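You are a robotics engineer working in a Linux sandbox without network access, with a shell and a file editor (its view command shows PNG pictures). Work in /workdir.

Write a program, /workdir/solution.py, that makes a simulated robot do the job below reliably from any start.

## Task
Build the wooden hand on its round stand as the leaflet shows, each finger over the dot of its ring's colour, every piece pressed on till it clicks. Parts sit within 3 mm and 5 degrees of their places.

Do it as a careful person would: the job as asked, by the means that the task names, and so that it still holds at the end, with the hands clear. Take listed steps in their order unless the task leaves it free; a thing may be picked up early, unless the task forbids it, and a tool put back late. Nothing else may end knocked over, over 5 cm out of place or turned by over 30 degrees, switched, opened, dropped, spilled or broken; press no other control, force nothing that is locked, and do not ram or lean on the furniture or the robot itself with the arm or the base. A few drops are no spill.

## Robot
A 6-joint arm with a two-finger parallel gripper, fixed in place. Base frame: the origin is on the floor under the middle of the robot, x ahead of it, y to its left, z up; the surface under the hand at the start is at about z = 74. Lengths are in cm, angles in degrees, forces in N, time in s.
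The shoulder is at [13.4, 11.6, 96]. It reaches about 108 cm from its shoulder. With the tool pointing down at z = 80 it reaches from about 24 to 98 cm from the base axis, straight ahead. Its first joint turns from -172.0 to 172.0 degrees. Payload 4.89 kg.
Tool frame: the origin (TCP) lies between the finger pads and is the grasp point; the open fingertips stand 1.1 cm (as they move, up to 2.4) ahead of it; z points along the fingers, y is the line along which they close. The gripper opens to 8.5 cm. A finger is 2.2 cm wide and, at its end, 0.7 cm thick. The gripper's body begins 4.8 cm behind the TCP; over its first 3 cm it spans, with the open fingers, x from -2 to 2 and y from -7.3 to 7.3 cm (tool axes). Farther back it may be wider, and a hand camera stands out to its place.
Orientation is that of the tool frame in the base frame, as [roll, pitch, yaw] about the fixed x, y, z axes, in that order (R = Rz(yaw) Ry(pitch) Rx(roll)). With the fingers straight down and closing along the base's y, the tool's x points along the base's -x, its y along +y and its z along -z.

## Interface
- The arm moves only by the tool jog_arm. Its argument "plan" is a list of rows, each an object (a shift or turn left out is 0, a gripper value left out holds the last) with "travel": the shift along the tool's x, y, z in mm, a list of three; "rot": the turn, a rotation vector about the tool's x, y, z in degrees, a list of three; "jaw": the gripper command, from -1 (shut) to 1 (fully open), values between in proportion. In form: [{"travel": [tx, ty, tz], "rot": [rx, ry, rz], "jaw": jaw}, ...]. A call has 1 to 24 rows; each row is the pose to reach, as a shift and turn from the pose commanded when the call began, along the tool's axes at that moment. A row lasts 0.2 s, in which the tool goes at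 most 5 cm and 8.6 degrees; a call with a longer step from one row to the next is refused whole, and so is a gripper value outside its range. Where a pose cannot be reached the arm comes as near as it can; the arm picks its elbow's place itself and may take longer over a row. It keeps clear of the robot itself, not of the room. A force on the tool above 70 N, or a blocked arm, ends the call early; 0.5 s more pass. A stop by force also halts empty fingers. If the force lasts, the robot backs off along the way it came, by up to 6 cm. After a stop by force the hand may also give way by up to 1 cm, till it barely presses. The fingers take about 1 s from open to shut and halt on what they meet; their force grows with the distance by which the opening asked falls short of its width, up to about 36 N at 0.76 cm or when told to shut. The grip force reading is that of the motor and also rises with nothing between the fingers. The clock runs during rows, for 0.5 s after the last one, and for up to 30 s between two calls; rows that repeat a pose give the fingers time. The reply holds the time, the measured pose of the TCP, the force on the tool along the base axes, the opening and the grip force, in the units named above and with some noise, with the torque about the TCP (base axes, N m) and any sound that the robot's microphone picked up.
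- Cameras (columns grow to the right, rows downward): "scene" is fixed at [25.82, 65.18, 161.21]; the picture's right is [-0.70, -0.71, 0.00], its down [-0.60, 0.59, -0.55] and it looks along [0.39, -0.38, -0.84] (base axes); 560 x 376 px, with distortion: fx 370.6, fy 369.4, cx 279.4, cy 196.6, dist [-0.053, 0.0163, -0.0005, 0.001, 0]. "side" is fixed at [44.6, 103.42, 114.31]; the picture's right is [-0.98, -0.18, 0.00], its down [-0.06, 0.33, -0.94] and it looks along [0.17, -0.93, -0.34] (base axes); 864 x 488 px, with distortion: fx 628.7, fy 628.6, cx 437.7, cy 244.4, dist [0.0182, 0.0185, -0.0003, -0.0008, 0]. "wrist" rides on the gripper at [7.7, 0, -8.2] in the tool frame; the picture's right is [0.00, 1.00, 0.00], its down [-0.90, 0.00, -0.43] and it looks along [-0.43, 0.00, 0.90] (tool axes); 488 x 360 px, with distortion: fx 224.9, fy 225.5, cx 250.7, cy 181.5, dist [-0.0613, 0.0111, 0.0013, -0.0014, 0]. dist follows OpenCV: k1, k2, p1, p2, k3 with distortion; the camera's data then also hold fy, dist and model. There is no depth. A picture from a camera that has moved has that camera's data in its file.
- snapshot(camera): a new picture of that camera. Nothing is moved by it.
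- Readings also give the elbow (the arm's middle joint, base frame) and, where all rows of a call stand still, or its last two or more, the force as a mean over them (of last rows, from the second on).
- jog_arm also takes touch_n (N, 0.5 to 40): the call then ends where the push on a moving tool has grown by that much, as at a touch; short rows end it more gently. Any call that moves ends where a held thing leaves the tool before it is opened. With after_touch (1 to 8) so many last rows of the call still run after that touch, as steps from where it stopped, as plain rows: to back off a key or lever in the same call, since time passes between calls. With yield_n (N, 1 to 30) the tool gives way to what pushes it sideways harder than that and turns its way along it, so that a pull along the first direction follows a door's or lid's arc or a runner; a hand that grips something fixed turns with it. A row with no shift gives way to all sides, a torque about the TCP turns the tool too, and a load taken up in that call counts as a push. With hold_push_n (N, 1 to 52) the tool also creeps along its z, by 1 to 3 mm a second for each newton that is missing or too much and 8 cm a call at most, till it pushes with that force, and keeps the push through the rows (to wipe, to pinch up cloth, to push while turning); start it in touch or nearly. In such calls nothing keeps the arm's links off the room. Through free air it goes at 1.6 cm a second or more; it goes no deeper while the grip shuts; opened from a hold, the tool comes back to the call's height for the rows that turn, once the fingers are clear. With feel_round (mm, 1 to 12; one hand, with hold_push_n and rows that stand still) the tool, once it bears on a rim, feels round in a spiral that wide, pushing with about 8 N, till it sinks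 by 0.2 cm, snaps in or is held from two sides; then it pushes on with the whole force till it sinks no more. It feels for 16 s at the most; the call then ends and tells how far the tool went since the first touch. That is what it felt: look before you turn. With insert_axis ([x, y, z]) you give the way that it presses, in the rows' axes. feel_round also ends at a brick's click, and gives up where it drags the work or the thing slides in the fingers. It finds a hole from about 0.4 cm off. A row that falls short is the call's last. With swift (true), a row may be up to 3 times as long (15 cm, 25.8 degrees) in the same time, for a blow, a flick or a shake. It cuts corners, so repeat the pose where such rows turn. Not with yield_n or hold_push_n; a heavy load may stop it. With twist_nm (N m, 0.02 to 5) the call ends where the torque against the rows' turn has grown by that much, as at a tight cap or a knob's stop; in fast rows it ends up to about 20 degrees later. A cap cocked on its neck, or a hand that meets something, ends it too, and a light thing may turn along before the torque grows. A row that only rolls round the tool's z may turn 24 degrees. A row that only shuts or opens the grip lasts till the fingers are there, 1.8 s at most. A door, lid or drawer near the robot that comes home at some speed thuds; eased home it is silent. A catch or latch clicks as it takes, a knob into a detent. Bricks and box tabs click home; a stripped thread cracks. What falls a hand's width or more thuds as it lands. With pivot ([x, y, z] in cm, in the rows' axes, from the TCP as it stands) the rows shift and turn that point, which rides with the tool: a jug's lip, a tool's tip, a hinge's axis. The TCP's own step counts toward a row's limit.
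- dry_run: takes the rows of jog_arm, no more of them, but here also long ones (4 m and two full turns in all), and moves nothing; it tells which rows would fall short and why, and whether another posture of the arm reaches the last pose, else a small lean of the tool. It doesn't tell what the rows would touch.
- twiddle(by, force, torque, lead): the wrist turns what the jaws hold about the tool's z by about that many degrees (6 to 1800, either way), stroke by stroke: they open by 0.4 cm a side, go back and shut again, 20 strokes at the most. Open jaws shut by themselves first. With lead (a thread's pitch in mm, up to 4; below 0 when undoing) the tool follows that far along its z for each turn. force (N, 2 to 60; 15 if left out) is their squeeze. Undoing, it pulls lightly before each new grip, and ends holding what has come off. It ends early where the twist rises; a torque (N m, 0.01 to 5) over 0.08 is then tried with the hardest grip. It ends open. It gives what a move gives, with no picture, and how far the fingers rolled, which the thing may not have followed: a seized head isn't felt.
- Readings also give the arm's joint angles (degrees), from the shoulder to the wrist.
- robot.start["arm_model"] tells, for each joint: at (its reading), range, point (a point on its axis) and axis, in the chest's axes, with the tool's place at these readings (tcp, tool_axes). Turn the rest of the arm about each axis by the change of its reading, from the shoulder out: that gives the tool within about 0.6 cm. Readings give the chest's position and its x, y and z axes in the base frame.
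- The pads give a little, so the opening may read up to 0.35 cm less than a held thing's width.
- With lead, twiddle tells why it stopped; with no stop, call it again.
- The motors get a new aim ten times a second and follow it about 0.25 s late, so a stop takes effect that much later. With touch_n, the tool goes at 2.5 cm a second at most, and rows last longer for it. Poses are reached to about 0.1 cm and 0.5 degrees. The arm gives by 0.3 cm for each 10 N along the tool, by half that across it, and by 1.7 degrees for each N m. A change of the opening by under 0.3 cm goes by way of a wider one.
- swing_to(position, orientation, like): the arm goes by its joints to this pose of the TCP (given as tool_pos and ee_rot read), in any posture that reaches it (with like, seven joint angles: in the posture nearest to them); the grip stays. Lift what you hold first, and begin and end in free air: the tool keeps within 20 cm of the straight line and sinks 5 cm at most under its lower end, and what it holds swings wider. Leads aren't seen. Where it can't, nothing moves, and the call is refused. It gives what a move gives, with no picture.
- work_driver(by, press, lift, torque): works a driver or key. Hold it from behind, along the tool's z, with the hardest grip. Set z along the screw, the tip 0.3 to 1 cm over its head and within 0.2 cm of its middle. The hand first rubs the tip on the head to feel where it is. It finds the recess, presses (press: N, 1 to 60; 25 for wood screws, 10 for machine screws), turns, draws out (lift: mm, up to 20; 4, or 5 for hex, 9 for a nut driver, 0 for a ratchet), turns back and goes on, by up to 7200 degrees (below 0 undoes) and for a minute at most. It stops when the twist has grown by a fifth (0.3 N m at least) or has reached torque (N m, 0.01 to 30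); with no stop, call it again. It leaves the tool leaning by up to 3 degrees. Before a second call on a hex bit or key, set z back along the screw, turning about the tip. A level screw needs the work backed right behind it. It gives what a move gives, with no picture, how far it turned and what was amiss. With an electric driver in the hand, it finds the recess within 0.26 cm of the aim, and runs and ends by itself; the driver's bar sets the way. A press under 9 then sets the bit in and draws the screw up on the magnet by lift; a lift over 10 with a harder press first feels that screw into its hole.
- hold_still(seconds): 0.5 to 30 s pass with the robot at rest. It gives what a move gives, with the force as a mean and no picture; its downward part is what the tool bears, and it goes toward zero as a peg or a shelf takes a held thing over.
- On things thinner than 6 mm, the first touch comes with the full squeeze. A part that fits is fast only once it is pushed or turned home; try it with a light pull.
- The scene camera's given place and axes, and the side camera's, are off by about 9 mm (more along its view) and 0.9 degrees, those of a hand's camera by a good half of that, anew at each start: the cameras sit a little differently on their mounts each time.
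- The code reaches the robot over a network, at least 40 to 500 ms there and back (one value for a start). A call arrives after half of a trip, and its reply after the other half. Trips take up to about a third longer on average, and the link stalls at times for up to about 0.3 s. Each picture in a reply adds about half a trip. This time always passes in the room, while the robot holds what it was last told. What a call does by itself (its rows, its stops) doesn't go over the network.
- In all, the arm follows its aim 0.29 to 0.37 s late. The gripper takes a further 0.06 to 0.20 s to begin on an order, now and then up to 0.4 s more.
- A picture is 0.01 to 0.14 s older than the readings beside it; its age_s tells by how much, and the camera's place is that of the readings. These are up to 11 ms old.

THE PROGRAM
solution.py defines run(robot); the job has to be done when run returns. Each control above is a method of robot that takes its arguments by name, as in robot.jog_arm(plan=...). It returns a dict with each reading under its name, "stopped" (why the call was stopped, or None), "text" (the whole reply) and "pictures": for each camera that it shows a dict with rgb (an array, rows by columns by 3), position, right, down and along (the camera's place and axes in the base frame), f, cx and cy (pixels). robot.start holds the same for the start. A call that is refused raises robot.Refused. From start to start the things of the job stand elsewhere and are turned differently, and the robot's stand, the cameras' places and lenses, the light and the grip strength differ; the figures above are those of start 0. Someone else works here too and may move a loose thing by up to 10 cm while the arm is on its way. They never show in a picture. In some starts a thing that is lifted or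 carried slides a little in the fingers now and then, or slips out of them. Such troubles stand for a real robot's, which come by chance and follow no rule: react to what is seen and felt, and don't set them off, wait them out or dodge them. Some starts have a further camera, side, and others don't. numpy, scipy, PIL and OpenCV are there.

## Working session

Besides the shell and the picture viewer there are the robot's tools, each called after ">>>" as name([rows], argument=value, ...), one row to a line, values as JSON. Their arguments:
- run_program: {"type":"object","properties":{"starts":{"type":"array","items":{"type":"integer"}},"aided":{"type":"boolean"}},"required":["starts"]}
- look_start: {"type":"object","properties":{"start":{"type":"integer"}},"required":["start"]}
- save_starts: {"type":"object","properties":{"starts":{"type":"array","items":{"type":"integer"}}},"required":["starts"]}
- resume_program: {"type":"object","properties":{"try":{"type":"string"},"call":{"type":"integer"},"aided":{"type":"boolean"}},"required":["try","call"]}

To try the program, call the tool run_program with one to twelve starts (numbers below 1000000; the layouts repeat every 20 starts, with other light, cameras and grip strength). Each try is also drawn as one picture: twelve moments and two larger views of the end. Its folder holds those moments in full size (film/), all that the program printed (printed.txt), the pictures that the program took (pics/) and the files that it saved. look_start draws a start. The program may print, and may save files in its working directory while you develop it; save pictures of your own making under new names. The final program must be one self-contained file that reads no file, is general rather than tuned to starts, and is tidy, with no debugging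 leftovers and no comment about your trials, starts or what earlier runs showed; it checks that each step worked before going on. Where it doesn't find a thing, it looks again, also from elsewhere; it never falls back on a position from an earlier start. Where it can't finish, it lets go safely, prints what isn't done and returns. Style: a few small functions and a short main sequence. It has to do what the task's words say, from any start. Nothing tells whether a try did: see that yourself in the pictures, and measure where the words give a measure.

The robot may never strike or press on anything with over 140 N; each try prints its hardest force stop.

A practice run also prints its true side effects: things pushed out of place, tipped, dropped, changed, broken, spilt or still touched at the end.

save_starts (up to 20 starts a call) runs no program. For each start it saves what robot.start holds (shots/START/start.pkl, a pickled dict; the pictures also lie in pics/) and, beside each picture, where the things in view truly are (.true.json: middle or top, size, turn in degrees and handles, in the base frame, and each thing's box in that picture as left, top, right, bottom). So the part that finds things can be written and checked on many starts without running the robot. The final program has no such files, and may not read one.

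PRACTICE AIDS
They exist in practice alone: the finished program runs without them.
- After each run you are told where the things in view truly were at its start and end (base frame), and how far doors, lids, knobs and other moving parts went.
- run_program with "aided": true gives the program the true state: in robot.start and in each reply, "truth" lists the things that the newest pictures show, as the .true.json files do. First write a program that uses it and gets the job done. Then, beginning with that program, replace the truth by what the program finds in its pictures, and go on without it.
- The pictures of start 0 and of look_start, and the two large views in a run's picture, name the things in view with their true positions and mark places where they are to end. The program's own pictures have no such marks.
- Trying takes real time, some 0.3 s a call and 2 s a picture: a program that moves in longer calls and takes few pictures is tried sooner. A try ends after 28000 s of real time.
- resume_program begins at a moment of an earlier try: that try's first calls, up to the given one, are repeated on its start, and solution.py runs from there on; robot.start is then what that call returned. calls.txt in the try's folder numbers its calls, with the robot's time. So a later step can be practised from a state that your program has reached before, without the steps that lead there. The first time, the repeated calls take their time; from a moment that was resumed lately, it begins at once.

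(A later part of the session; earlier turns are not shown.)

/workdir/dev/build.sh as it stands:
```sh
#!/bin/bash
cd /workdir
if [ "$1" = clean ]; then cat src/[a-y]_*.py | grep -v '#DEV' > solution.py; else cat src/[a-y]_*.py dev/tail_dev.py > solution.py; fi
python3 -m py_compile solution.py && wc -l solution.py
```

```bash
cd /workdir; cat src/h_act.py
```

```text
# ---------------------------------------------------------------- handling the parts

def see_held(rig):
    """Bring the held part's pose in the tool up to date: it may have slid or swung between the pads."""
    view, pads = rig.snap().apart_from(rig.site.hand), frame((0, 0, 1.2))
    view.given = inv(rig.arm.pose @ pads) @ view.given
    pieces, down = placed(inv(pads) @ rig.held, rig.part.wood), -rig.arm.pose[2, :3]
    give = [0.15, 0.05, 0.3, 0.5, 1.5 if rig.part in (WRIST, PALM) else 5, 0.5]
    fits = [fit(pieces, frame(down * slide), [view], give) for slide in np.arange(0, 2.5, 0.4)]
    slip, match = max(fits, key=lambda found: found[1] - 0.1 * norm(found[0][:3, 3]))
    note('in hand', match, slip) #DEV
    if match > 0.4:
        rig.held = pads @ slip @ inv(pads) @ rig.held


def check_hand(rig, part, pose):
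    """With a part on or over it, check that the hand is where it was."""
    view = rig.snap().apart_from(None, placed(pose, part.wood + part.trim))
    match = fit_hand(rig.site, rig.site.hand, [view], 0.1, (4, 3, 2, 2))[1]
    note('track', match) #DEV
    if match < 0.4:
        rig.site.loose.pop(part, None)
        raise Trouble("the hand is no longer where it was")


def reach_for(rig, part, grasp):
    """Bring the open fingers round a part, with a last look on the way in case it has been moved."""
    arm, site = rig.arm, rig.site
    arm.grip(grasp.opening)
    rig.travel(backed_off(grasp.tool))
    if site.is_at_seat(part, grasp.pose):
        check_hand(rig, part, grasp.pose)
    elif fit(part.wood, grasp.pose, [rig.snap().apart_from(site.hand)], [0.1], (3, 2))[1] < 0.35:
        raise Trouble("it is no longer where it was")
    if arm.follow([backed_off(grasp.tool), grasp.tool], touch_n=3):
        short = norm(arm.pose[:3, 3] - grasp.tool[:3, 3])
        arm.move([raised(arm.aim, 0.2)])
        if short > 0.3:
            site.blocked.append(grasp.tool)
            raise Trouble(f"the gripper touched something {short:.1f} cm short of it")
    else:
        arm.settle(grasp.tool, 0.08)


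def take_hold(rig, part, grasp):
    arm = rig.arm
    reach_for(rig, part, grasp)
    arm.grip(0)
    note('gripped', arm.gap, arm.force, step_between(grasp.tool, arm.pose)) #DEV
    if abs(arm.gap - grasp.hold.width) > 0.45:
        gap = arm.gap
        let_go(rig, grasp.opening)
        raise Trouble(f"the fingers shut to {gap:.1f} cm on it")
    rig.part, rig.held, rig.taken_from = part, gripped(inv(arm.pose) @ grasp.pose, grasp.hold), grasp.pose
    del rig.site.loose[part]


def let_go(rig, opening):
    rig.arm.grip(opening)
    rig.part = None
    rig.arm.follow([backed_off(rig.arm.aim)], touch_n=4)


def hold_over(rig, place):
    """Carry the held part over a place; returns the tool pose that sets it down there."""
    rig.travel(place @ inv(rig.held))
    see_held(rig)
    tool = place @ inv(rig.held)
    rig.arm.move([raised(tool, rig.arm.aim[2, 3] - tool[2, 3])])
    return tool


def put_down(rig, spot, opening):
    arm, part, tool = rig.arm, rig.part, hold_over(rig, spot)
    if arm.follow([raised(tool, 0.6)], touch_n=2):
        note('early touch', arm.force, step_between(tool, arm.pose)) #DEV
        arm.move([raised(arm.aim, 0.4)])
    arm.follow([raised(tool, -1)], stride=0.08, touch_n=1.5)
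    note('put down', arm.force, step_between(tool, arm.pose)) #DEV
    rig.check_grip()
    let_go(rig, opening)
    rig.site.loose[part] = spot


def press_home(rig, opening):
    """Press the held part down its pin, feeling round for the hole if need be, and let go once it has clicked."""
    arm = rig.arm
    for push, spiral in ((12, 3), (18, 5)):
        if arm.clicks < 1:
            rig.check_grip()
            arm.jog([{}] * 10, hold_push_n=push, insert_axis=(-arm.aim[2, :3]).tolist(), feel_round=spiral)
            note('felt', arm.clicks, arm.force, arm.pose) #DEV
    if arm.clicks < 1:
        raise Trouble("it did not click")
    rig.site.built.append(rig.part)
    let_go(rig, opening)


def put_on(rig, seat, opening):
    arm, tool = rig.arm, hold_over(rig, rig.site.hand @ seat)
    check_hand(rig, rig.part, arm.pose @ rig.held)
    arm.clicks = 0
    if not arm.follow([raised(tool, 2.8)], touch_n=2.5):
        arm.settle(raised(tool, 2.8), 0.04)
        note('settled', step_between(tool, arm.pose)) #DEV
        arm.follow([raised(arm.aim, -3.2)], stride=0.25, touch_n=2.5)
    note('touched', arm.clicks, arm.force, step_between(tool, arm.pose), tool) #DEV
    if arm.pose[2, 3] - tool[2, 3] > 4.2:
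        raise Trouble("it met something well above its pin")
    press_home(rig, opening)


def carry(rig, part):
    """Take a loose part to its pin or, if no grasp allows that, to where it can be taken better."""
    grasp, target, is_seat = choose(rig, part, locate(rig, part))
    take_hold(rig, part, grasp)
    rig.rise()
    see_held(rig)
    (put_on if is_seat else put_down)(rig, target, grasp.opening)


def inspect(rig, part):
    """Look at the part just pressed on; returns by how much it is twisted. If it is not there it counts as loose."""
    site, seat = rig.site, rig.site.seat(part)
    views = close_views(rig, part, site.hand @ seat)
    hand, _ = fit_hand(site, site.hand, views, 0.5)
    alone = [view.apart_from(hand, placed(hand, site.hand_pieces(site.built[:-1]))) for view in views]
    pose, match = fit(part.wood, hand @ seat, alone, [0.05, 0.05, 0.2, 0.1, 0.1, 20], (5, 4, 3, 2, 2, 2, 2))
    note('inspected', part.name, match, step_between(hand @ seat, pose), hand) #DEV
    if match < 0.4 or norm(pose[:3, 3] - (hand @ seat)[:3, 3]) > 0.3 or rig.arm.clicks < 1:
        site.loose[site.built.pop()] = pose
        raise Trouble("it is not seen in its place")
    site.hand = hand
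    if part is PALM:
        site.pins = find_pins(rig, views)
        return heading((inv(site.board) @ hand)[:3, 1])
    return 0 if part.round else heading((inv(hand) @ pose)[:3, 0])


def true_up(rig, part, twist):
    """Ease a twisted part off its catch, turn it true on its pin and press it home again."""
    arm, site = rig.arm, rig.site
    if part is PALM:
        site.hand = site.hand @ frame(yaw=-twist)
    seat = site.hand @ site.seat(part)
    site.loose[site.built.pop()] = pose = seat @ frame(yaw=twist)
    grasp = choose(rig, part, pose)[0]
    take_hold(rig, part, grasp)
    arm.move([raised(arm.aim, 0.7)], stride=0.1)
    note('eased', arm.clicks, arm.force, arm.pose) #DEV
    if arm.clicks > 0:
        raise Trouble("it did not come off its catch")
    arm.move([seat @ inv(pose) @ arm.aim])
    press_home(rig, grasp.opening)


def find_pins(rig, views):
    """The pin for each ring colour, looking at the palm's dots from more places while they are unclear."""
    palm = rig.site.hand @ rig.site.seat(PALM)
    for ranges in (CLOSE[1:], CLOSE[2:], FAR):
        pins, margin = read_dots(views, palm)
        note('dots', str(pins), margin) #DEV
        if margin > 0.15:
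            break
        views = views + rig.look(apply(palm, PALM.middle), ranges, 4)
    return pins


def free_hand(rig):
    """Put down what is still held, on a free spot or else where it came from, then lift the gripper and open it."""
    arm = rig.arm
    if rig.part and arm.gap < SHUT:
        rig.part = None
        arm.read(rig.robot.hold_still(seconds=4))
    rig.rise()
    if rig.part:
        see_held(rig)
        gaps = (min(OPEN, arm.gap + 1.4), arm.gap)
        spot = spot_for(rig, rig.part, rig.held, gaps, standing_attitudes(rig.held))
        put_down(rig, rig.taken_from if spot is None else spot, gaps[0])
        free_hand(rig)
        survey(rig)
    elif arm.gap < OPEN - 0.3:
        arm.grip(OPEN)


def build_in(rig, part):
    """Work on one part until it is seen to sit true on its pin, starting over after any trouble."""
    for _ in range(25):
        try:
            free_hand(rig)
            if part not in rig.site.built:
                carry(rig, part)
                continue
            twist = inspect(rig, part)
            note('twist', twist) #DEV
            if abs(twist) < 2.2:
                return
            true_up(rig, part, twist)
        except Trouble as trouble:
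            print(f"{part.name}: {trouble}")
    raise Trouble(f"the {part.name} could not be put on true")


def withdraw(rig):
    for _ in range(3):
        try:
            free_hand(rig)
            return rig.travel(rig.viewpoint(rig.site.hand[:3, 3] - [10, 0, 0], 0, 45, 25))
        except Trouble as trouble:
            print(f"Withdrawing: {trouble}")


def run(robot):
    rig = Rig(robot)
    note('rig', rig) #DEV
    try:
        find_site(rig)
        calibrate(rig)
        for part in LEAFLET_ORDER:
            build_in(rig, part)
        print("The hand is built: every part has clicked on and is seen in its place.")
    except Trouble as trouble:
        missing = [part.name for part in LEAFLET_ORDER if part not in rig.site.built]
        print(f"Stopped, as {trouble}. Not put on: {', '.join(missing)}.")
    withdraw(rig)
```

```bash
cd /workdir; cat src/d_vision.py src/e_site.py; cat dev/tail_dev.py; cat dev/lg.py
```

```text
# ---------------------------------------------------------------- pictures

def camera_pose(picture):
    pose = frame(picture["position"])
    pose[:3, :3] = Rotation.from_matrix(np.c_[picture["right"], picture["down"], picture["along"]]).as_matrix()
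    return pose


def sample(image, pixels):
    pixels = pixels.astype(np.float32)
    return cv2.remap(image, pixels[..., 0], pixels[..., 1], cv2.INTER_LINEAR)


class View:
    """An undistorted, white-balanced picture. `fix` is the camera's mounting error, shared by all of its pictures."""

    def __init__(self, picture, fix, screens=(), balance=(1, 1, 1)):
        self.given, self.fix = camera_pose(picture), fix
        self.focal, self.centre = np.array([picture["f"], picture["fy"]]), np.array([picture["cx"], picture["cy"]])
        lens = np.r_[np.c_[np.diag(self.focal), self.centre], [[0, 0, 1]]]
        size = picture["rgb"].shape[1::-1]
        maps = cv2.initUndistortRectifyMap(lens, np.array(picture["dist"], float), None, lens, size, cv2.CV_32FC1)
        raw = cv2.GaussianBlur(cv2.remap(picture["rgb"].astype(np.float32), *maps, cv2.INTER_CUBIC), (0, 0), 0.6)
        self.rgb, glare = raw.clip(0) * np.float32(balance), np.clip((raw[..., 0] - 220) / 20, 0, 1)
        r, g, b = cv2.split(self.rgb)
        self.tones = np.dstack([r - b, r - g, (r + g + b) / 6])
        self.blueness = np.log((b + 10) / (r + 10))
        tan = np.minimum(r - b, 2.8 * (g - b)) / (r + 12)
        self.wood = np.clip((tan - 0.29 + 0.09 * glare) / 0.08, 0.9 * glare - 1, 1)
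        self.yellowness = (g - b) / np.maximum(r - b, 10)
        self.clear = np.pad(np.ones((size[1] - 6, size[0] - 6), np.float32), 3) * ~self.covered(screens)

    @property
    def pose(self):
        return self.given @ self.fix

    def project(self, points):
        seen = apply(inv(self.pose), points)
        return seen[..., :2] / np.maximum(seen[..., 2:], 0.5) * self.focal + self.centre

    def covered(self, pieces):
        mask = np.zeros(self.wood.shape, np.uint8)
        for piece in pieces:
            cv2.fillConvexPoly(mask, cv2.convexHull(self.project(piece).round().astype(np.int32)), 1)
        return mask > 0

    def apart_from(self, stand, pieces=()):
        """This view with the stand's redder wood taken as background and some other pieces blanked out."""
        view, disc = copy(self), self.covered([] if stand is None else placed(stand, STAND.trim[:1]))
        bare = disc & (self.wood > 0.5) & (self.clear > 0)
        if bare.any():
            paler = (self.yellowness - np.percentile(self.yellowness[bare], 25) - 0.06) / 0.03
            near = ndimage.binary_dilation(disc, iterations=2)
            view.wood = np.where(near, np.clip(paler, -1, self.wood), self.wood).astype(np.float32)
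        view.clear = self.clear * ~self.covered(pieces)
        return view

    def read(self, image, points):
        """The image's values at a grid of points in space; NaN where they are hidden or out of the picture."""
        pixels = self.project(points)
        return np.where(sample(self.clear, pixels) > 0.99, sample(image, pixels), np.nan)

    def outline(self, pieces, spacing=2.5):
        """The joint silhouette of convex pieces: points, their pixels, outward normals, and the share in sight."""
        rows, hulls = [], []
        for index, piece in enumerate(pieces):
            pixels = self.project(piece)
            order = cv2.convexHull(pixels.astype(np.float32), returnPoints=False)[:, 0]
            loop = np.c_[piece, pixels][np.r_[order, order[0]]]
            edges = np.diff(loop, axis=0)
            lengths = norm(edges[:, 3:], axis=1) + 1e-9
            normals = edges[:, [4, 3]] * [1, -1] / lengths[:, None]
            ends = np.cumsum(lengths)
            along = np.linspace(0, ends[-1], int(np.clip(ends[-1] / spacing, 8, 300)), endpoint=False)
            k = np.searchsorted(ends, along)
            points = loop[k + 1] - edges[k] * ((ends[k] - along) / lengths[k])[:, None]
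            rows.append(np.c_[points, normals[k], np.full(len(k), index)])
            hulls.append((normals, (normals * loop[1:, 3:]).sum(1)))
        rows = np.vstack(rows)
        for index, (normals, offsets) in enumerate(hulls):
            rows = rows[(rows[:, 7] == index) | (((rows[:, 3:5] + rows[:, 5:7]) @ normals.T - offsets).max(1) > 0.3)]
        shown = sample(self.clear, rows[None, :, 3:5])[0] > 0.99
        return rows[shown, :3], self.project(rows[shown, :3]), rows[shown, 5:7], shown.mean()

    def edges(self, pixels, normals, reach):
        """How far along each normal the wood ends, and how clearly (0 to 1)."""
        steps = np.arange(-reach - 3, reach + 3.1, 0.5)
        lines = pixels[:, None] + normals[:, None] * steps[:, None]
        tones, wood = sample(self.tones, lines), np.cumsum(sample(self.wood, lines), axis=1)
        change = norm(tones[:, 6:-4] - tones[:, 4:-6], axis=2)
        drop = (2 * wood[:, 5:-5] - wood[:, :-10] - wood[:, 10:]) / 10
        steps = steps[5:-5]
        merit = np.sqrt(change) * np.clip(0.35 + drop, 0.05, 1) * np.exp(-0.5 * (steps / (reach + 1)) ** 2)
        best, rows = merit[:, 1:-1].argmax(1) + 1, np.arange(len(pixels))
        for _ in range(2):
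            best = np.clip(best + change[rows[:, None], best[:, None] + [-1, 0, 1]].argmax(1) - 1, 1, len(steps) - 2)
        before, peak, after = (change[rows, best + k] for k in (-1, 0, 1))
        offset = steps[best] + np.clip(0.25 * (after - before) / (2 * peak - before - after + 1e-6), -0.5, 0.5)
        return offset, np.clip(peak / 8 - 0.25, 0, 1) * np.clip(0.5 + drop[rows, best], 0.1, 1)


def fit(pieces, pose, views, give, reaches=(6, 4, 3, 2, 2, 2)):
    """Pull a shape's outline onto the edges in the views; returns its pose and the share of outline that matches.

    `give` holds the expected errors of the pose (3 shifts, 3 turns) and, if wanted, those of the camera's mounting.
    """
    give = np.r_[give * (6 if len(give) == 1 else 1), [1e-6] * 6][:12] * np.radians([57.3, 57.3, 57.3, 1, 1, 1] * 2)
    moved, match = np.zeros(12), 0.0
    for reach in reaches:
        rows, offsets, weights, shown = [], [], [], 0
        for view in views:
            points, pixels, normals, share = view.outline(placed(pose, pieces))
            shown += share
            if len(points):
                seen = apply(inv(view.pose), points)
                slope = np.c_[normals, -(normals * seen[:, :2]).sum(1) / seen[:, 2]] * view.focal[0] / seen[:, 2:]
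                push = slope @ view.pose[:3, :3].T
                rows.append(np.c_[push, np.cross(points - pose[:3, 3], push), -slope, -np.cross(seen, slope)])
                offset, clarity = view.edges(pixels, normals, reach)
                offsets.append(offset)
                weights.append(clarity)
        if not rows:
            return pose, 0.0
        rows, offsets, clarity = np.vstack(rows), np.concatenate(offsets), np.concatenate(weights)
        step = np.zeros(12)
        for width in (reach / 2, reach / 3, reach / 4):
            weight = clarity / (1 + ((offsets - rows @ step) / width) ** 2) / reach ** 2
            step = np.linalg.solve(rows.T * weight @ rows + np.diag(give ** -2.0), rows.T * weight @ offsets - moved / give ** 2)
        moved += step
        pose = nudged(pose, step[:6])
        views[0].fix[:] = views[0].fix @ nudged(np.eye(4), step[6:])
        match = np.mean(clarity * np.exp(-0.5 * (offsets - rows @ step) ** 2)) * min(1, 4 * shown / len(views))
    return pose, match


def tint_errors(views, pose, points, normals):
    """How far the colour at some points of a surface is from each known tint."""
    points, normals, colours = apply(pose, points), normals @ pose[:3, :3].T, [np.full((1, 3), 128.0)]
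    for view in views:
        sight = view.pose[:3, 3] - points
        facing = (sight * normals).sum(1) > 0.3 * norm(sight, axis=1) * norm(normals, axis=1)
        shown = facing & np.isfinite(view.read(view.wood, points[None])[0])
        colours.append(sample(view.rgb, view.project(points[None]))[0][shown])
    r, g, b = np.log(np.median(np.vstack(colours), axis=0).clip(0) + 10)
    return {name: norm(np.subtract((r - g, b - g), tint)) for name, tint in TINTS.items()}


def fit_loose(part, pose, views):
    """A free part's pose near a guess, and how well its outline and its ring's colour agree with the views."""
    pose, match = fit(part.wood, pose, views, [1, 1, 0.5, 10, 10, 20], (8, 6, 4, 3, 2, 2))
    doubt = 0
    for colour, height in ((part.colour, 0.55), ("wood", 1.42)) if part in FINGERS else ():
        band = lathe((0.8, height - 0.07), (0.8, height + 0.07))
        errors = tint_errors(views, pose, band, band * [1, 1, 0])
        doubt += errors[colour] - min(errors.values())
    return pose, match * max(0.4, 1 - 2 * doubt)


def fit_resting(part, pose, match, views):
    """The pose made exactly level if the views allow it, which makes its turn much more certain."""
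    for rest in part.rests:
        up = pose[:3, :3] @ rest[2, :3]
        if angle(up, UP) < 10:
            level = turned(pose, np.cross(up, UP), part.middle)
            level, level_match = fit(part.wood, level, views, [0.3, 0.3, 0.3, 0.1, 0.1, 20], (4, 3, 2, 2, 2))
            if level_match > match - 0.08:
                return level
    return pose


def read_dots(views, palm):
    """The finger pin that belongs to each ring colour, and by how much that reading beats the next best."""
    errors = []
    for x in FINGER_PINS:
        dot = box((x - 0.1, x + 0.1), (-1.2, 1.2), (DOT_HEIGHT - 0.1, DOT_HEIGHT + 0.1))
        errors.append(tint_errors(views, palm, dot, dot * [0, 1, 0]))
    best, second, *_ = sorted((sum(error[colour] for error, colour in zip(errors, order)), order)
                              for order in permutations(part.colour for part in FINGERS))
    return dict(zip(best[1], FINGER_PINS)), second[0] - best[0]


# ---------------------------------------------------------------- the table and what is on it

VOXEL, NOTHING = 0.4, np.empty((0, 3))


class Site:
    """The board (at table height, x towards the leaflet), the hand (top of the stand) and the loose parts."""

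    def __init__(self, board):
        self.board, self.hand = board, board @ frame((0, 0, BOARD_THICK + STAND_HEIGHT), yaw=-90)
        self.built, self.loose, self.pins = [], {}, {}
        self.clutter, self.blocked = NOTHING, []

    def seat(self, part):
        """A part's place in the hand's frame."""
        if part in FINGERS:
            return frame((self.pins[part.colour], 0, WRIST_TOP + PALM_TOP))
        if part is THUMB:
            return frame((THUMB_PIN[0], 0, WRIST_TOP + THUMB_PIN[1]))
        return frame((0, 0, WRIST_TOP if part is PALM else 0))

    def is_at_seat(self, part, pose):
        return norm(pose[:3, 3] - (self.hand @ self.seat(part))[:3, 3]) < 1.6

    def hand_pieces(self, parts):
        return [piece for part in parts for piece in placed(self.seat(part), part.wood)]

    def hand_points(self):
        return np.vstack([apply(self.hand @ self.seat(part), part.points) for part in [STAND, *self.built]])

    def ground(self, points, inset=0):
        """The height of the table, the board or the stand under each point, with their edges drawn in by inset."""
        on_board = (abs(apply(inv(self.board), points)[..., :2]) < BOARD_SIZE / 2 - inset).all(-1)
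        on_stand = norm(points[..., :2] - self.hand[:2, 3], axis=-1) < STAND_RADIUS - inset
        return np.where(on_stand, self.hand[2, 3], self.board[2, 3] + BOARD_THICK * on_board)

    def terrain(self, margin, skip=None, hand=True, clutter=True, ceiling=0):
        """A function that gives the least headroom of some points over the things here, widened by a margin."""
        points = [apply(pose, part.points) for part, pose in self.loose.items() if part is not skip]
        points = np.vstack([NOTHING] + points + [self.clutter] * clutter + [self.hand_points()] * hand)

        def cells(where):
            return tuple(((where[:, :2] - self.board[:2, 3]) * 4 + 320).astype(int).clip(0, 639).T)

        tops = np.full((640, 640), self.board[2, 3] + ceiling, np.float32)
        np.maximum.at(tops, cells(points), points[:, 2])
        tops = cv2.dilate(tops, cv2.getStructuringElement(cv2.MORPH_ELLIPSE, (2 * round(4 * margin) + 1,) * 2))

        def headroom(where):
            behind = apply(inv(self.board), where)[:, 0] - BOARD_SIZE[0] / 2
            leaflet = self.board[2, 3] + np.clip((behind - 1) * 1.4, 0, 28)
            return (where[:, 2] - np.max([tops[cells(where)], self.ground(where), leaflet], axis=0)).min()

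        return headroom


def plan_grid(height):
    xs, ys = np.arange(15, 125, 0.25), np.arange(-70, 110, 0.25)
    return box(xs, ys, [height]).reshape(len(xs), len(ys), 3)


def average(layers):
    return np.nansum(layers, 0) / np.maximum(np.isfinite(layers).sum(0), 1)


def find_board(views, table):
    """The pose of the bluish patch on the table that is most nearly of the board's size, and whether it is whole."""
    grid, best, least = plan_grid(table + BOARD_THICK), None, np.inf
    blueness = average([view.read(view.blueness, grid) + 1 for view in views]) - 1
    for level in np.arange(-0.45, 0.5, 0.03):
        blue = cv2.morphologyEx((blueness > level).astype(np.uint8), cv2.MORPH_OPEN, np.ones((9, 9)))
        patches, count = ndimage.label(blue)
        if count:
            patch = grid[patches == 1 + np.bincount(patches.ravel())[1:].argmax()]
            middle, size, yaw = cv2.minAreaRect(patch[:, :2].astype(np.float32))
            misfit = abs(np.sort(size) - BOARD_SIZE).max()
            if misfit < least:
                best, least = frame((*middle, table), yaw=(yaw + 90 * (size[0] > size[1]) + 90) % 180 - 90), misfit
    return best, least < 3


def white_balance(view, board):
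    """Gains for red, green and blue that give the board and the table before it their usual tints."""
    casts = []
    for name, xs, height in (("board", range(-13, 14), BOARD_THICK), ("table", range(-32, -17), 0)):
        points = apply(board, box(xs, range(-38, 39), [height]))[None]
        colours = sample(view.rgb, view.project(points))[np.isfinite(view.read(view.wood, points))]
        r, g, b = np.log(colours[colours.max(1) < 240] + 3).T
        casts.append(np.c_[r - g, b - g] - GROUND_TINTS[name])
    red, blue = np.exp(-np.median(np.vstack(casts), axis=0))
    return red, 1, blue


def find_stand(site, views):
    """The hand's pose moved to the round patch of wood that is on or by the board."""
    grid = plan_grid(site.hand[2, 3] - 0.3)
    wood = average([view.read(view.wood, grid) for view in views]).astype(np.float32)
    radius = np.hypot(*np.mgrid[-30:31, -30:31]) / 4
    disc, rim = radius < STAND_RADIUS - 0.4, abs(radius - STAND_RADIUS - 1.2) < 0.7
    likeness = cv2.filter2D(wood, -1, disc / disc.sum() - rim / rim.sum())
    likeness[(abs(apply(inv(site.board), grid)[..., :2]) > BOARD_SIZE / 2 + 2).any(-1)] = -2
    hand = site.hand.copy()
    hand[:2, 3] = grid.reshape(-1, 3)[likeness.argmax(), :2]
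    return hand


def carve(site, views, middle, extent):
    """Voxels over the ground around a point, and which of them look like wood in nearly every view."""
    ticks = [np.arange(-half, half, VOXEL) for half in extent] + [np.arange(VOXEL / 2, 10, VOXEL)]
    grid = box(*ticks).reshape(*map(len, ticks), 3) + [*middle[:2], 0]
    grid[..., 2] += site.ground(grid[:, :, :1])
    votes = np.array([view.read(view.wood, grid.reshape(len(grid), -1, 3)) for view in views])
    ayes, noes = (np.nansum((sign * votes).clip(0, 1), 0).reshape(grid.shape[:3]) for sign in (1, -1))
    before_leaflet = apply(inv(site.board), grid)[..., 0] < BOARD_SIZE[0] / 2 + 6
    return grid, (ayes >= 1.5) & (noes < 0.25 * ayes) & before_leaflet


@lru_cache
def templates(part):
    """For each way that a part can rest: its pose over a foot voxel, and the voxels in it and just beside it."""
    found = []
    for rest, yaw in product(part.rests, range(0, 360, 20)):
        if yaw and part.round and rest is UPRIGHT[0]:
            continue
        pose = frame(yaw=yaw) @ rest
        pose[:3, 3] -= [*apply(pose, part.middle * [0, 0, 1])[:2], apply(pose, part.points)[:, 2].min()]
        solid = np.zeros((48, 48, 25), bool)
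        solid[tuple((apply(pose, skin(part.wood, 0.3)) / VOXEL + [24.5, 24.5, 0]).astype(int).clip(0, [47, 47, 24]).T)] = True
        gap = ndimage.distance_transform_edt(~ndimage.binary_fill_holes(solid))
        inside, beside = np.argwhere(solid) - [24, 24, 0], np.argwhere((gap > 1) & (gap < 2.5)) - [24, 24, 0]
        found.append((pose, *(cells[::len(cells) // 100 + 1] for cells in (inside, beside))))
    return found


def guesses(part, grid, solid, count=12):
    """The resting poses of a part that agree best with the wooden voxels."""
    lean, feet = np.pad(solid, ((24, 24), (24, 24), (0, 0))), np.argwhere(solid[..., :7].any(2))
    full, strides, ranked = ndimage.binary_dilation(lean), np.array(lean.strides), []
    starts = (feet + 24) @ strides[:2]
    for pose, inside, beside in templates(part):
        merit = full.ravel()[starts[:, None] + inside @ strides].mean(1) - lean.ravel()[starts[:, None] + beside @ strides].mean(1)
        while len(merit) and merit.max() > 0.3:
            foot = feet[merit.argmax()]
            ranked.append((merit.max(), nudged(pose, [*(grid[(*foot, 0)] - [0, 0, VOXEL / 2]), 0, 0, 0])))
            merit[norm(feet - foot, axis=1) < 8] = 0
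    return [pose for _, pose in sorted(ranked, key=lambda guess: -guess[0])[:count]]


def recognise(site, views, middle, extent, least):
    """The loose parts in an area, as {part: pose}, and the wood there that none of them explains."""
    views = [view.apart_from(site.hand, placed(site.hand, site.hand_pieces(site.built))) for view in views]
    grid, solid = carve(site, views, middle, extent)
    taken, found, fits = site.hand_points(), {}, []
    solid[solid] = cKDTree(taken).query(grid[solid])[0] > 0.5
    for part in [part for part in LEAFLET_ORDER if part not in site.built]:
        known = [site.loose[part]] if part in site.loose else []
        known += [site.hand @ site.seat(part)] if part is LEAFLET_ORDER[len(site.built)] else []
        fits += [(part, *fit_loose(part, pose, views)) for pose in known + guesses(part, grid, solid)]
    for part, pose, match in sorted(fits, key=lambda entry: -entry[2]):
        points = apply(pose, part.points)
        if match < least or part in found or (site.ground(points, 1) - points[:, 2]).max() > 0.4:
            continue
        if np.mean(cKDTree(taken).query(points)[0] < 0.25) < 0.3:
            found[part], taken = fit_resting(part, pose, match, views), np.vstack([taken, points])
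            note('seen', part.name, match, found[part]) #DEV
    standing = np.cumprod(ndimage.binary_dilation(solid, iterations=2), axis=2) > 0
    rest = grid[solid & standing]
    return found, rest[cKDTree(taken).query(rest)[0] > 1.5]




import pickle, time as _time, traceback
_LOG=[]; _ST={}
def _fmt(a):
    if isinstance(a,np.ndarray):
        if a.shape==(4,4): return str(np.r_[a[:3,3].round(2),Rotation.from_matrix(a[:3,:3]).as_euler('xyz',degrees=True).round(1)].tolist()).replace(' ','')
        if a.shape==(6,): return str(np.r_[a[:3].round(2),np.degrees(a[3:]).round(1)].tolist()).replace(' ','')
        return str(a.round(1).tolist()).replace(' ','')
    return f'{a:.2f}' if isinstance(a,(float,np.floating)) else str(a)
def note(tag,*a):
    if tag=='rig': _ST['rig']=a[0]; return
    if 'f' not in _ST: return
    if tag=='snap':
        r=_ST['rig']; s=r.site
        _LOG.append(dict(pic=a[0],pose=a[1],gap=a[2],fix=a[3].copy(),bal=r.balance,call=_ST['n'],hand=s.hand.copy(),board=s.board.copy(),built=[p.name for p in s.built],pins=dict(s.pins),loose={p.name:v for p,v in s.loose.items()},part=r.part and r.part.name,held=r.held,truth=dict(_ST['truth']))); return
    _ST['f'].write(f"[{_ST['n']} p{len(_LOG)} t{_ST['t']:.0f}] {tag} "+' '.join(map(_fmt,a))+'\n'); _ST['f'].flush()
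class _Spy:
    def __init__(s,r): s._r=r; s.start=r.start; s.Refused=r.Refused
    def __getattr__(s,n):
        def call(**k):
            rep=getattr(s._r,n)(**k); _ST['n']+=1; _ST['t']=rep.get('clock',_ST['t'])
            for t in rep.get('truth') or []:
                _ST['truth'][t['name']]=t
            h=[l for l in rep['text'].splitlines() if 'heard' in l]
            if h or (rep.get('stopped') and 'touch' not in rep['stopped']): note('   >',n,h,str(rep.get('stopped'))[:140],str(rep.get('tool_pos')),str(rep.get('finger_gap')))
            return rep
        return call
_run=run; _print=print
def print(*a):
    note('PRINT',*a)
    if 'is built' not in str(a[0]): _print(*[str(x)[:160] for x in a])
def run(robot):
    _ST.update(f=open('notes.txt','w'),n=0,t=0,truth={}); t0=_time.process_time()
    try: _run(_Spy(robot))
    except Exception: note('CRASH',traceback.format_exc()); _print('CRASH',traceback.format_exc()[-300:])
    _print('built',len(_ST['rig'].site.built),'cpu',round(_time.process_time()-t0))
    pickle.dump(dict(log=_LOG,start={k:v for k,v in robot.start.items() if k!='pictures'}),open('log.pkl','wb'))
from off import *
PARTS={p.name:p for p in LEAFLET_ORDER}
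def getlog(run):
    d=pickle.load(open(glob.glob(f'runs/{run}/log.pkl')[0],'rb')); return d['log']
def lview(e): return View(e['pic'],e['fix'].copy(),placed(e['pose'],gripper_fingers(e['gap'])+[box((-2.2, 2.2), (-7.3, 7.3), (-6, -4.8))]),e.get('bal',(1,1,1)))
def lsite(e):
    s=Site(e['board']); s.hand=e['hand'].copy(); s.built=[PARTS[n] for n in e['built']]; s.pins=e['pins']; s.loose={PARTS[n]:v for n,v in e['loose'].items()}; return s
def annotated(e,scale=1.0):
    v=lview(e); s=lsite(e); im=cv2.resize(v.rgb[...,::-1].clip(0,255).astype(np.uint8),None,fx=scale,fy=scale,interpolation=cv2.INTER_CUBIC)
    c,_=cv2.findContours((cv2.resize(v.clear,None,fx=scale,fy=scale)<0.5).astype(np.uint8),cv2.RETR_LIST,cv2.CHAIN_APPROX_NONE); cv2.drawContours(im,c,-1,(0,255,255),1)
    sets=[(placed(s.hand,s.hand_pieces(s.built)+STAND.wood),(0,255,0))]+[(placed(T,p.wood),(255,255,0)) for p,T in s.loose.items()]
    if e['part']: sets.append((placed(e['pose']@e['held'],PARTS[e['part']].wood),(255,0,255)))
    for pieces,col in sets:
        try: uv=v.outline(pieces,3)[1]
        except Exception: continue
        for p in (uv+0.5)*scale-0.5: cv2.circle(im,(int(round(p[0])),int(round(p[1]))),0 if scale<1.5 else 1,col,-1)
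    return im
if __name__=='__main__':
    L=getlog(sys.argv[1]); cols=int(sys.argv[2]); sc=float(sys.argv[3]); rest=sys.argv[4:]; crop=None
    if ',' in rest[0]: crop=[int(int(x)*sc) for x in rest[0].split(',')]; rest=rest[1:]
    ims=[annotated(L[int(k)-1],sc) for k in rest]
    if crop: ims=[i[crop[1]:crop[3],crop[0]:crop[2]].copy() for i in ims]
    for i,k in zip(ims,rest): cv2.putText(i,k,(5,18),0,0.6,(0,0,255),2)
    mont(ims,'v/a.png',cols,1)
def lrig(run,k):
    d=pickle.load(open(f'runs/{run}/log.pkl','rb')); e=d['log'][k-1]
    class R: pass
    r=R(); r.start=dict(d['start']); r.start['pictures']={'wrist':d['log'][0]['pic']}
    rig=Rig(r); rig.mount=inv(d['log'][0]['pose'])@camera_pose(d['log'][0]['pic']); rig.site=lsite(e); rig.fix[:]=e['fix']; rig.arm.pose=rig.arm.aim=e['pose']; rig.arm.gap=e['gap']
    return rig,d['log']
```

```bash
cd /workdir; dev/build.sh clean
```

```text
1169 solution.py
```

>>> run_program(starts=[1000,1001,1002,1003])

```text
start 1000: the program ran to its end; ended at 697 s after 281 calls; force stops 0; side effects: none; picture: runs/027_start1000/film.png
truly, at the start (base frame, cm): wooden wrist middle [53.5, 51.7, 77.4], turned 52.0 degrees; wooden palm middle [76.3, 20.6, 78.9], turned 84.0 degrees; black-ringed finger middle [61.5, 46.5, 78.5], turned -90.0 degrees; green-ringed finger middle [61.5, 17.5, 78.2], turned -90.0 degrees; red-ringed finger middle [68.0, 10.5, 78.1], turned -90.0 degrees; blue-ringed finger middle [62.5, 55.7, 77.4], turned -41.0 degrees; wooden thumb middle [81.0, 30.9, 77.4], turned -96.0 degrees
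truly, at the end (base frame, cm): wooden wrist middle [65.0, 31.5, 79.6], turned 50.0 degrees; wooden palm middle [65.0, 32.7, 85.4], turned -89.0 degrees; black-ringed finger middle [65.0, 32.5, 92.3], turned 149.0 degrees; green-ringed finger middle [65.0, 30.6, 92.0], turned 162.0 degrees; red-ringed finger middle [64.9, 34.4, 91.8], turned 179.0 degrees; blue-ringed finger middle [65.0, 28.7, 91.2], turned -169.0 degrees; wooden thumb middle [64.9, 37.1, 86.4], turned -89.0 degrees; round hand stand middle [65.0, 31.5, 76.3], turned -90.0 degrees; wooden hand drawing board middle [70.0, 31.5, 74.9], turned -90.0 degrees
The hand is built: every part has clicked on and is seen in its place.

start 1001: the program ran to its end; ended at 713 s after 299 calls; force stops 0; side effects: none; picture: runs/027_start1001/film.png
truly, at the start (base frame, cm): wooden wrist middle [74.5, 58.7, 77.7], turned 135.0 degrees; wooden palm middle [77.9, 35.3, 78.9], turned -128.0 degrees; black-ringed finger middle [61.5, 56.5, 78.5], turned -90.0 degrees; green-ringed finger middle [61.5, 27.5, 78.2], turned -90.0 degrees; red-ringed finger middle [68.0, 20.5, 78.1], turned -90.0 degrees; blue-ringed finger middle [73.0, 43.1, 77.4], turned -88.0 degrees; wooden thumb middle [81.4, 50.4, 77.4], turned -103.0 degrees; round hand stand middle [65.0, 41.5, 76.3], turned -90.0 degrees
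truly, at the end (base frame, cm): wooden wrist middle [65.0, 41.5, 79.6], turned 103.0 degrees; wooden palm middle [65.0, 42.6, 85.4], turned -90.0 degrees; black-ringed finger middle [65.0, 42.4, 92.3], turned 140.0 degrees; green-ringed finger middle [65.0, 40.5, 92.0], turned 158.0 degrees; red-ringed finger middle [65.0, 44.3, 91.8], turned 162.0 degrees; blue-ringed finger middle [65.0, 38.6, 91.2], turned -7.0 degrees; wooden thumb middle [65.1, 47.1, 86.4], turned -91.0 degrees; round hand stand middle [65.0, 41.5, 76.3], turned -90.0 degrees; wooden hand drawing board middle [70.0, 41.5, 74.9], turned -90.0 degrees
The hand is built: every part has clicked on and is seen in its place.

start 1002: the program ran to its end; ended at 700 s after 298 calls; force stops 0; side effects: none; picture: runs/027_start1002/film.png
truly, at the start (base frame, cm): wooden wrist middle [79.4, 35.6, 77.7], turned -73.0 degrees; wooden palm middle [51.0, 25.5, 78.1], turned 68.0 degrees; black-ringed finger middle [61.5, 51.5, 78.5], turned -90.0 degrees; green-ringed finger middle [61.5, 22.5, 78.2], turned -90.0 degrees; red-ringed finger middle [68.0, 15.5, 78.1], turned -90.0 degrees; blue-ringed finger middle [70.7, 47.8, 77.4], turned -126.0 degrees; wooden thumb middle [73.6, 35.0, 77.4], turned 176.0 degrees; round hand stand middle [65.0, 36.5, 76.3], turned -90.0 degrees; wooden hand drawing board middle [70.0, 36.5, 74.9], turned -90.0 degrees
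truly, at the end (base frame, cm): wooden wrist middle [65.0, 36.5, 79.6], turned -50.0 degrees; wooden palm middle [65.0, 37.6, 85.4], turned -90.0 degrees; black-ringed finger middle [65.0, 37.4, 92.3], turned 141.0 degrees; green-ringed finger middle [65.0, 35.5, 92.0], turned 167.0 degrees; red-ringed finger middle [65.0, 39.3, 91.8], turned 164.0 degrees; blue-ringed finger middle [65.0, 33.6, 91.2], turned 122.0 degrees; wooden thumb middle [65.0, 42.1, 86.4], turned -90.0 degrees; round hand stand middle [65.0, 36.5, 76.3], turned -90.0 degrees; wooden hand drawing board middle [70.0, 36.5, 74.9], turned -90.0 degrees
The hand is built: every part has clicked on and is seen in its place.

start 1003: the program ran to its end; ended at 625 s after 278 calls; force stops 0; side effects: none; picture: runs/027_start1003/film.png
truly, at the start (base frame, cm): wooden wrist middle [60.0, 24.9, 76.9], turned -24.0 degrees; wooden palm middle [60.6, -3.6, 78.1], turned 0.0 degrees; black-ringed finger middle [71.5, 26.5, 78.5], turned -90.0 degrees; green-ringed finger middle [71.5, -2.5, 78.2], turned -90.0 degrees; red-ringed finger middle [78.0, -9.5, 78.1], turned -90.0 degrees; blue-ringed finger middle [68.7, 41.9, 77.4], turned -103.0 degrees; wooden thumb middle [59.0, 12.7, 76.6], turned 29.0 degrees; round hand stand middle [75.0, 11.5, 76.3], turned -90.0 degrees; wooden hand drawing board middle [80.0, 11.5, 74.9], turned -90.0 degrees
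truly, at the end (base frame, cm): wooden wrist middle [75.0, 11.5, 79.6], turned -126.0 degrees; wooden palm middle [75.0, 12.7, 85.4], turned -90.0 degrees; black-ringed finger middle [75.0, 12.5, 92.3], turned 157.0 degrees; green-ringed finger middle [75.0, 10.6, 92.0], turned 173.0 degrees; red-ringed finger middle [75.0, 14.4, 91.8], turned -179.0 degrees; blue-ringed finger middle [75.0, 8.7, 91.2], turned 134.0 degrees; wooden thumb middle [75.0, 17.1, 86.4], turned -90.0 degrees; round hand stand middle [75.0, 11.5, 76.3], turned -90.0 degrees; wooden hand drawing board middle [80.0, 11.5, 74.9], turned -90.0 degrees
The hand is built: every part has clicked on and is seen in its place.
```

```bash
cd /workdir; cp solution.py dev/fallback_027.py; grep -n "" runs/026_start229/notes.txt | grep -E "chose|gripped|PRINT|TESTDROP|seen" | head -70 | cut -c1-170
```

```text
4:[32 p15 t80] seen green-ringed finger 0.95 [51.54,22.5,74.79,-0.0,-0.0,0.9]
5:[32 p15 t80] seen wrist 0.95 [64.03,66.2,74.8,0.0,0.0,-0.6]
6:[32 p15 t80] seen black-ringed finger 0.95 [51.53,51.5,74.75,0.0,-0.0,-1.0]
7:[32 p15 t80] seen thumb 0.93 [66.24,38.41,74.84,0.0,-0.0,-81.9]
8:[32 p15 t80] seen palm 0.92 [49.64,11.62,74.76,0.0,0.0,-81.9]
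9:[32 p15 t80] seen red-ringed finger 0.91 [58.04,15.5,74.74,-0.0,0.0,-1.5]
10:[32 p15 t80] seen blue-ringed finger 0.89 [69.73,51.29,74.79,0.0,-0.0,-0.7]
11:[38 p18 t113] seen wrist 0.94 [64.04,66.18,74.84,0.0,0.0,2.7]
12:[38 p18 t113] seen thumb 0.93 [66.21,38.43,74.83,-0.0,0.0,-84.0]
13:[38 p18 t113] seen blue-ringed finger 0.92 [69.71,51.32,74.83,0.0,-0.0,4.8]
14:[38 p18 t113] seen black-ringed finger 0.54 [51.56,51.49,74.79,-0.0,-0.0,-1.0]
15:[38 p18 t113] chose wrist seat 0 0 1.00 [64.04,66.18,77.64,180.0,-0.0,-136.8]
16:[43 p19 t133] gripped 4.44 [0.1,-0.4,0.0] [0.04,0.02,-0.02,-0.2,0.1,-0.1]
19:[48 p20 t146] TESTDROP wrist [58.97,41.37,88.74,179.7,0.2,-172.7]
20:[49 p20 t147] PRINT wrist: the move stopped early: test drop
22:[65 p27 t187] seen black-ringed finger 0.95 [51.53,51.49,74.78,0.0,-0.0,4.2]
23:[65 p27 t187] seen thumb 0.94 [66.24,38.42,74.87,0.0,0.0,-81.6]
24:[65 p27 t187] seen red-ringed finger 0.92 [58.03,15.5,74.76,-0.0,0.0,-1.2]
25:[65 p27 t187] seen wrist 0.90 [67.64,61.52,77.23,180.0,83.0,101.1]
26:[65 p27 t187] seen palm 0.89 [49.63,11.64,74.77,-0.0,0.0,-82.1]
27:[65 p27 t187] seen blue-ringed finger 0.87 [69.7,51.28,74.84,0.0,-0.0,-2.8]
28:[65 p27 t187] seen green-ringed finger 0.71 [51.54,22.49,74.79,0.0,-0.0,3.6]
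29:[71 p30 t214] seen blue-ringed finger 0.95 [69.73,51.29,74.78,-0.0,-0.0,6.0]
30:[71 p30 t214] seen thumb 0.95 [66.2,38.44,74.83,-0.0,0.0,-83.1]
31:[71 p30 t214] seen wrist 0.92 [67.67,61.54,77.17,-180.0,83.0,100.9]
32:[71 p30 t214] seen black-ringed finger 0.90 [51.54,51.47,74.73,0.0,-0.0,12.0]
33:[71 p30 t214] chose wrist upright 0 60 0.25 [68.2,58.78,78.31,-180.0,37.0,-79.1]
34:[79 p31 t243] gripped 4.41 [-0.4,0.1,0.2] [-0.01,0.02,0.02,-0.0,-0.0,0.2]
39:[101 p36 t292] seen black-ringed finger 0.93 [51.51,51.49,74.8,-0.0,-0.0,14.6]
40:[101 p36 t292] seen wrist 0.92 [38.96,60.53,74.03,-0.0,-0.0,139.2]
41:[101 p36 t292] seen thumb 0.90 [66.21,38.36,74.78,0.0,0.0,-82.4]
42:[101 p36 t292] seen blue-ringed finger 0.69 [69.75,51.27,74.72,-0.0,0.0,5.0]
43:[101 p36 t292] chose wrist seat 0 0 1.00 [38.96,60.53,76.83,-180.0,0.0,-115.5]
44:[106 p37 t310] gripped 4.48 [-1.0,-0.3,-1.0] [-0.03,-0.04,-0.07,-0.1,-0.2,0.1]
53:[132 p46 t364] seen green-ringed finger 0.90 [51.53,22.48,74.8,0.0,0.0,5.8]
54:[132 p46 t364] seen red-ringed finger 0.89 [58.02,15.49,74.8,-0.0,-0.0,-3.1]
55:[132 p46 t364] seen palm 0.87 [49.62,11.6,74.82,-0.0,0.0,-82.1]
56:[132 p46 t364] seen black-ringed finger 0.86 [51.56,51.47,74.83,-0.0,-0.0,14.5]
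57:[132 p46 t364] seen blue-ringed finger 0.86 [69.79,51.41,74.74,0.0,0.0,5.2]
58:[132 p46 t364] seen thumb 0.61 [66.24,38.35,74.83,0.0,-0.0,-81.9]
59:[132 p46 t364] chose palm seat 0 0 1.00 [49.62,11.6,80.22,-180.0,-0.0,97.9]
60:[138 p47 t381] gripped 2.42 [0.1,0.8,-0.7] [0.01,-0.02,0.03,-0.1,-0.1,0.1]
62:[142 p48 t390] TESTDROP palm [55.12,36.5,91.0,179.9,0.7,89.8]
63:[143 p48 t392] PRINT palm: the move stopped early: test drop
65:[159 p55 t434] seen blue-ringed finger 0.96 [69.74,51.3,74.81,0.0,-0.0,-1.4]
66:[159 p55 t434] seen black-ringed finger 0.95 [51.53,51.5,74.78,0.0,0.0,12.3]
67:[159 p55 t434] seen thumb 0.94 [66.23,38.41,74.86,0.0,0.0,-81.7]
68:[159 p55 t434] seen red-ringed finger 0.92 [58.02,15.51,74.77,-0.0,-0.0,-1.6]
69:[159 p55 t434] seen palm 0.80 [48.53,29.91,76.53,90.8,-7.0,-6.9]
70:[159 p55 t434] seen green-ringed finger 0.58 [49.92,21.66,75.67,-179.5,90.0,9.4]
71:[165 p58 t459] seen black-ringed finger 0.95 [51.51,51.45,74.81,0.0,0.0,13.9]
72:[165 p58 t459] seen red-ringed finger 0.94 [58.04,15.51,74.77,-0.0,-0.0,-4.7]
73:[165 p58 t459] seen blue-ringed finger 0.92 [69.66,51.23,74.85,0.0,0.0,1.9]
74:[165 p58 t459] seen thumb 0.84 [66.19,38.39,74.83,-0.0,0.0,-82.8]
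75:[165 p58 t459] seen palm 0.76 [48.5,29.93,76.51,90.4,-7.9,-6.7]
76:[165 p58 t459] seen green-ringed finger 0.60 [49.93,21.66,75.65,11.3,90.0,-159.8]
77:[165 p58 t459] chose palm upright 6 60 0.25 [47.77,24.42,77.07,-170.9,30.1,-92.1]
78:[172 p59 t485] gripped 7.53 [-1.0,-0.6,3.2] [0.03,0.01,0.05,-0.3,-0.0,0.2]
83:[193 p64 t534] seen black-ringed finger 0.96 [51.55,51.51,74.78,-0.0,-0.0,17.7]
84:[193 p64 t534] seen red-ringed finger 0.95 [57.98,15.53,74.81,-0.0,-0.0,-5.1]
85:[193 p64 t534] seen blue-ringed finger 0.92 [69.67,51.25,74.78,0.0,-0.0,0.5]
86:[193 p64 t534] seen palm 0.87 [39.55,30.78,73.97,0.0,-0.0,27.8]
87:[193 p64 t534] seen thumb 0.86 [66.27,38.39,74.75,-0.0,0.0,-81.6]
88:[193 p64 t534] seen green-ringed finger 0.76 [49.96,21.43,75.6,169.3,90.0,-2.7]
89:[193 p64 t534] chose palm seat 0 0 1.00 [39.55,30.78,79.37,180.0,0.0,-152.2]
90:[199 p65 t554] gripped 2.42 [-0.8,0.1,0.5] [-0.04,0.03,-0.01,0.1,0.3,0.0]
100:[225 p74 t606] seen black-ringed finger 0.97 [51.54,51.48,74.78,0.0,0.0,20.9]
101:[225 p74 t606] seen thumb 0.88 [66.25,38.37,74.8,0.0,0.0,-82.5]
102:[225 p74 t606] seen blue-ringed finger 0.87 [69.72,51.31,74.77,-0.0,-0.0,-0.9]
103:[225 p74 t606] chose black-ringed finger seat 0 0 1.00 [51.54,51.48,79.08,180.0,-0.0,-129.2]
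```

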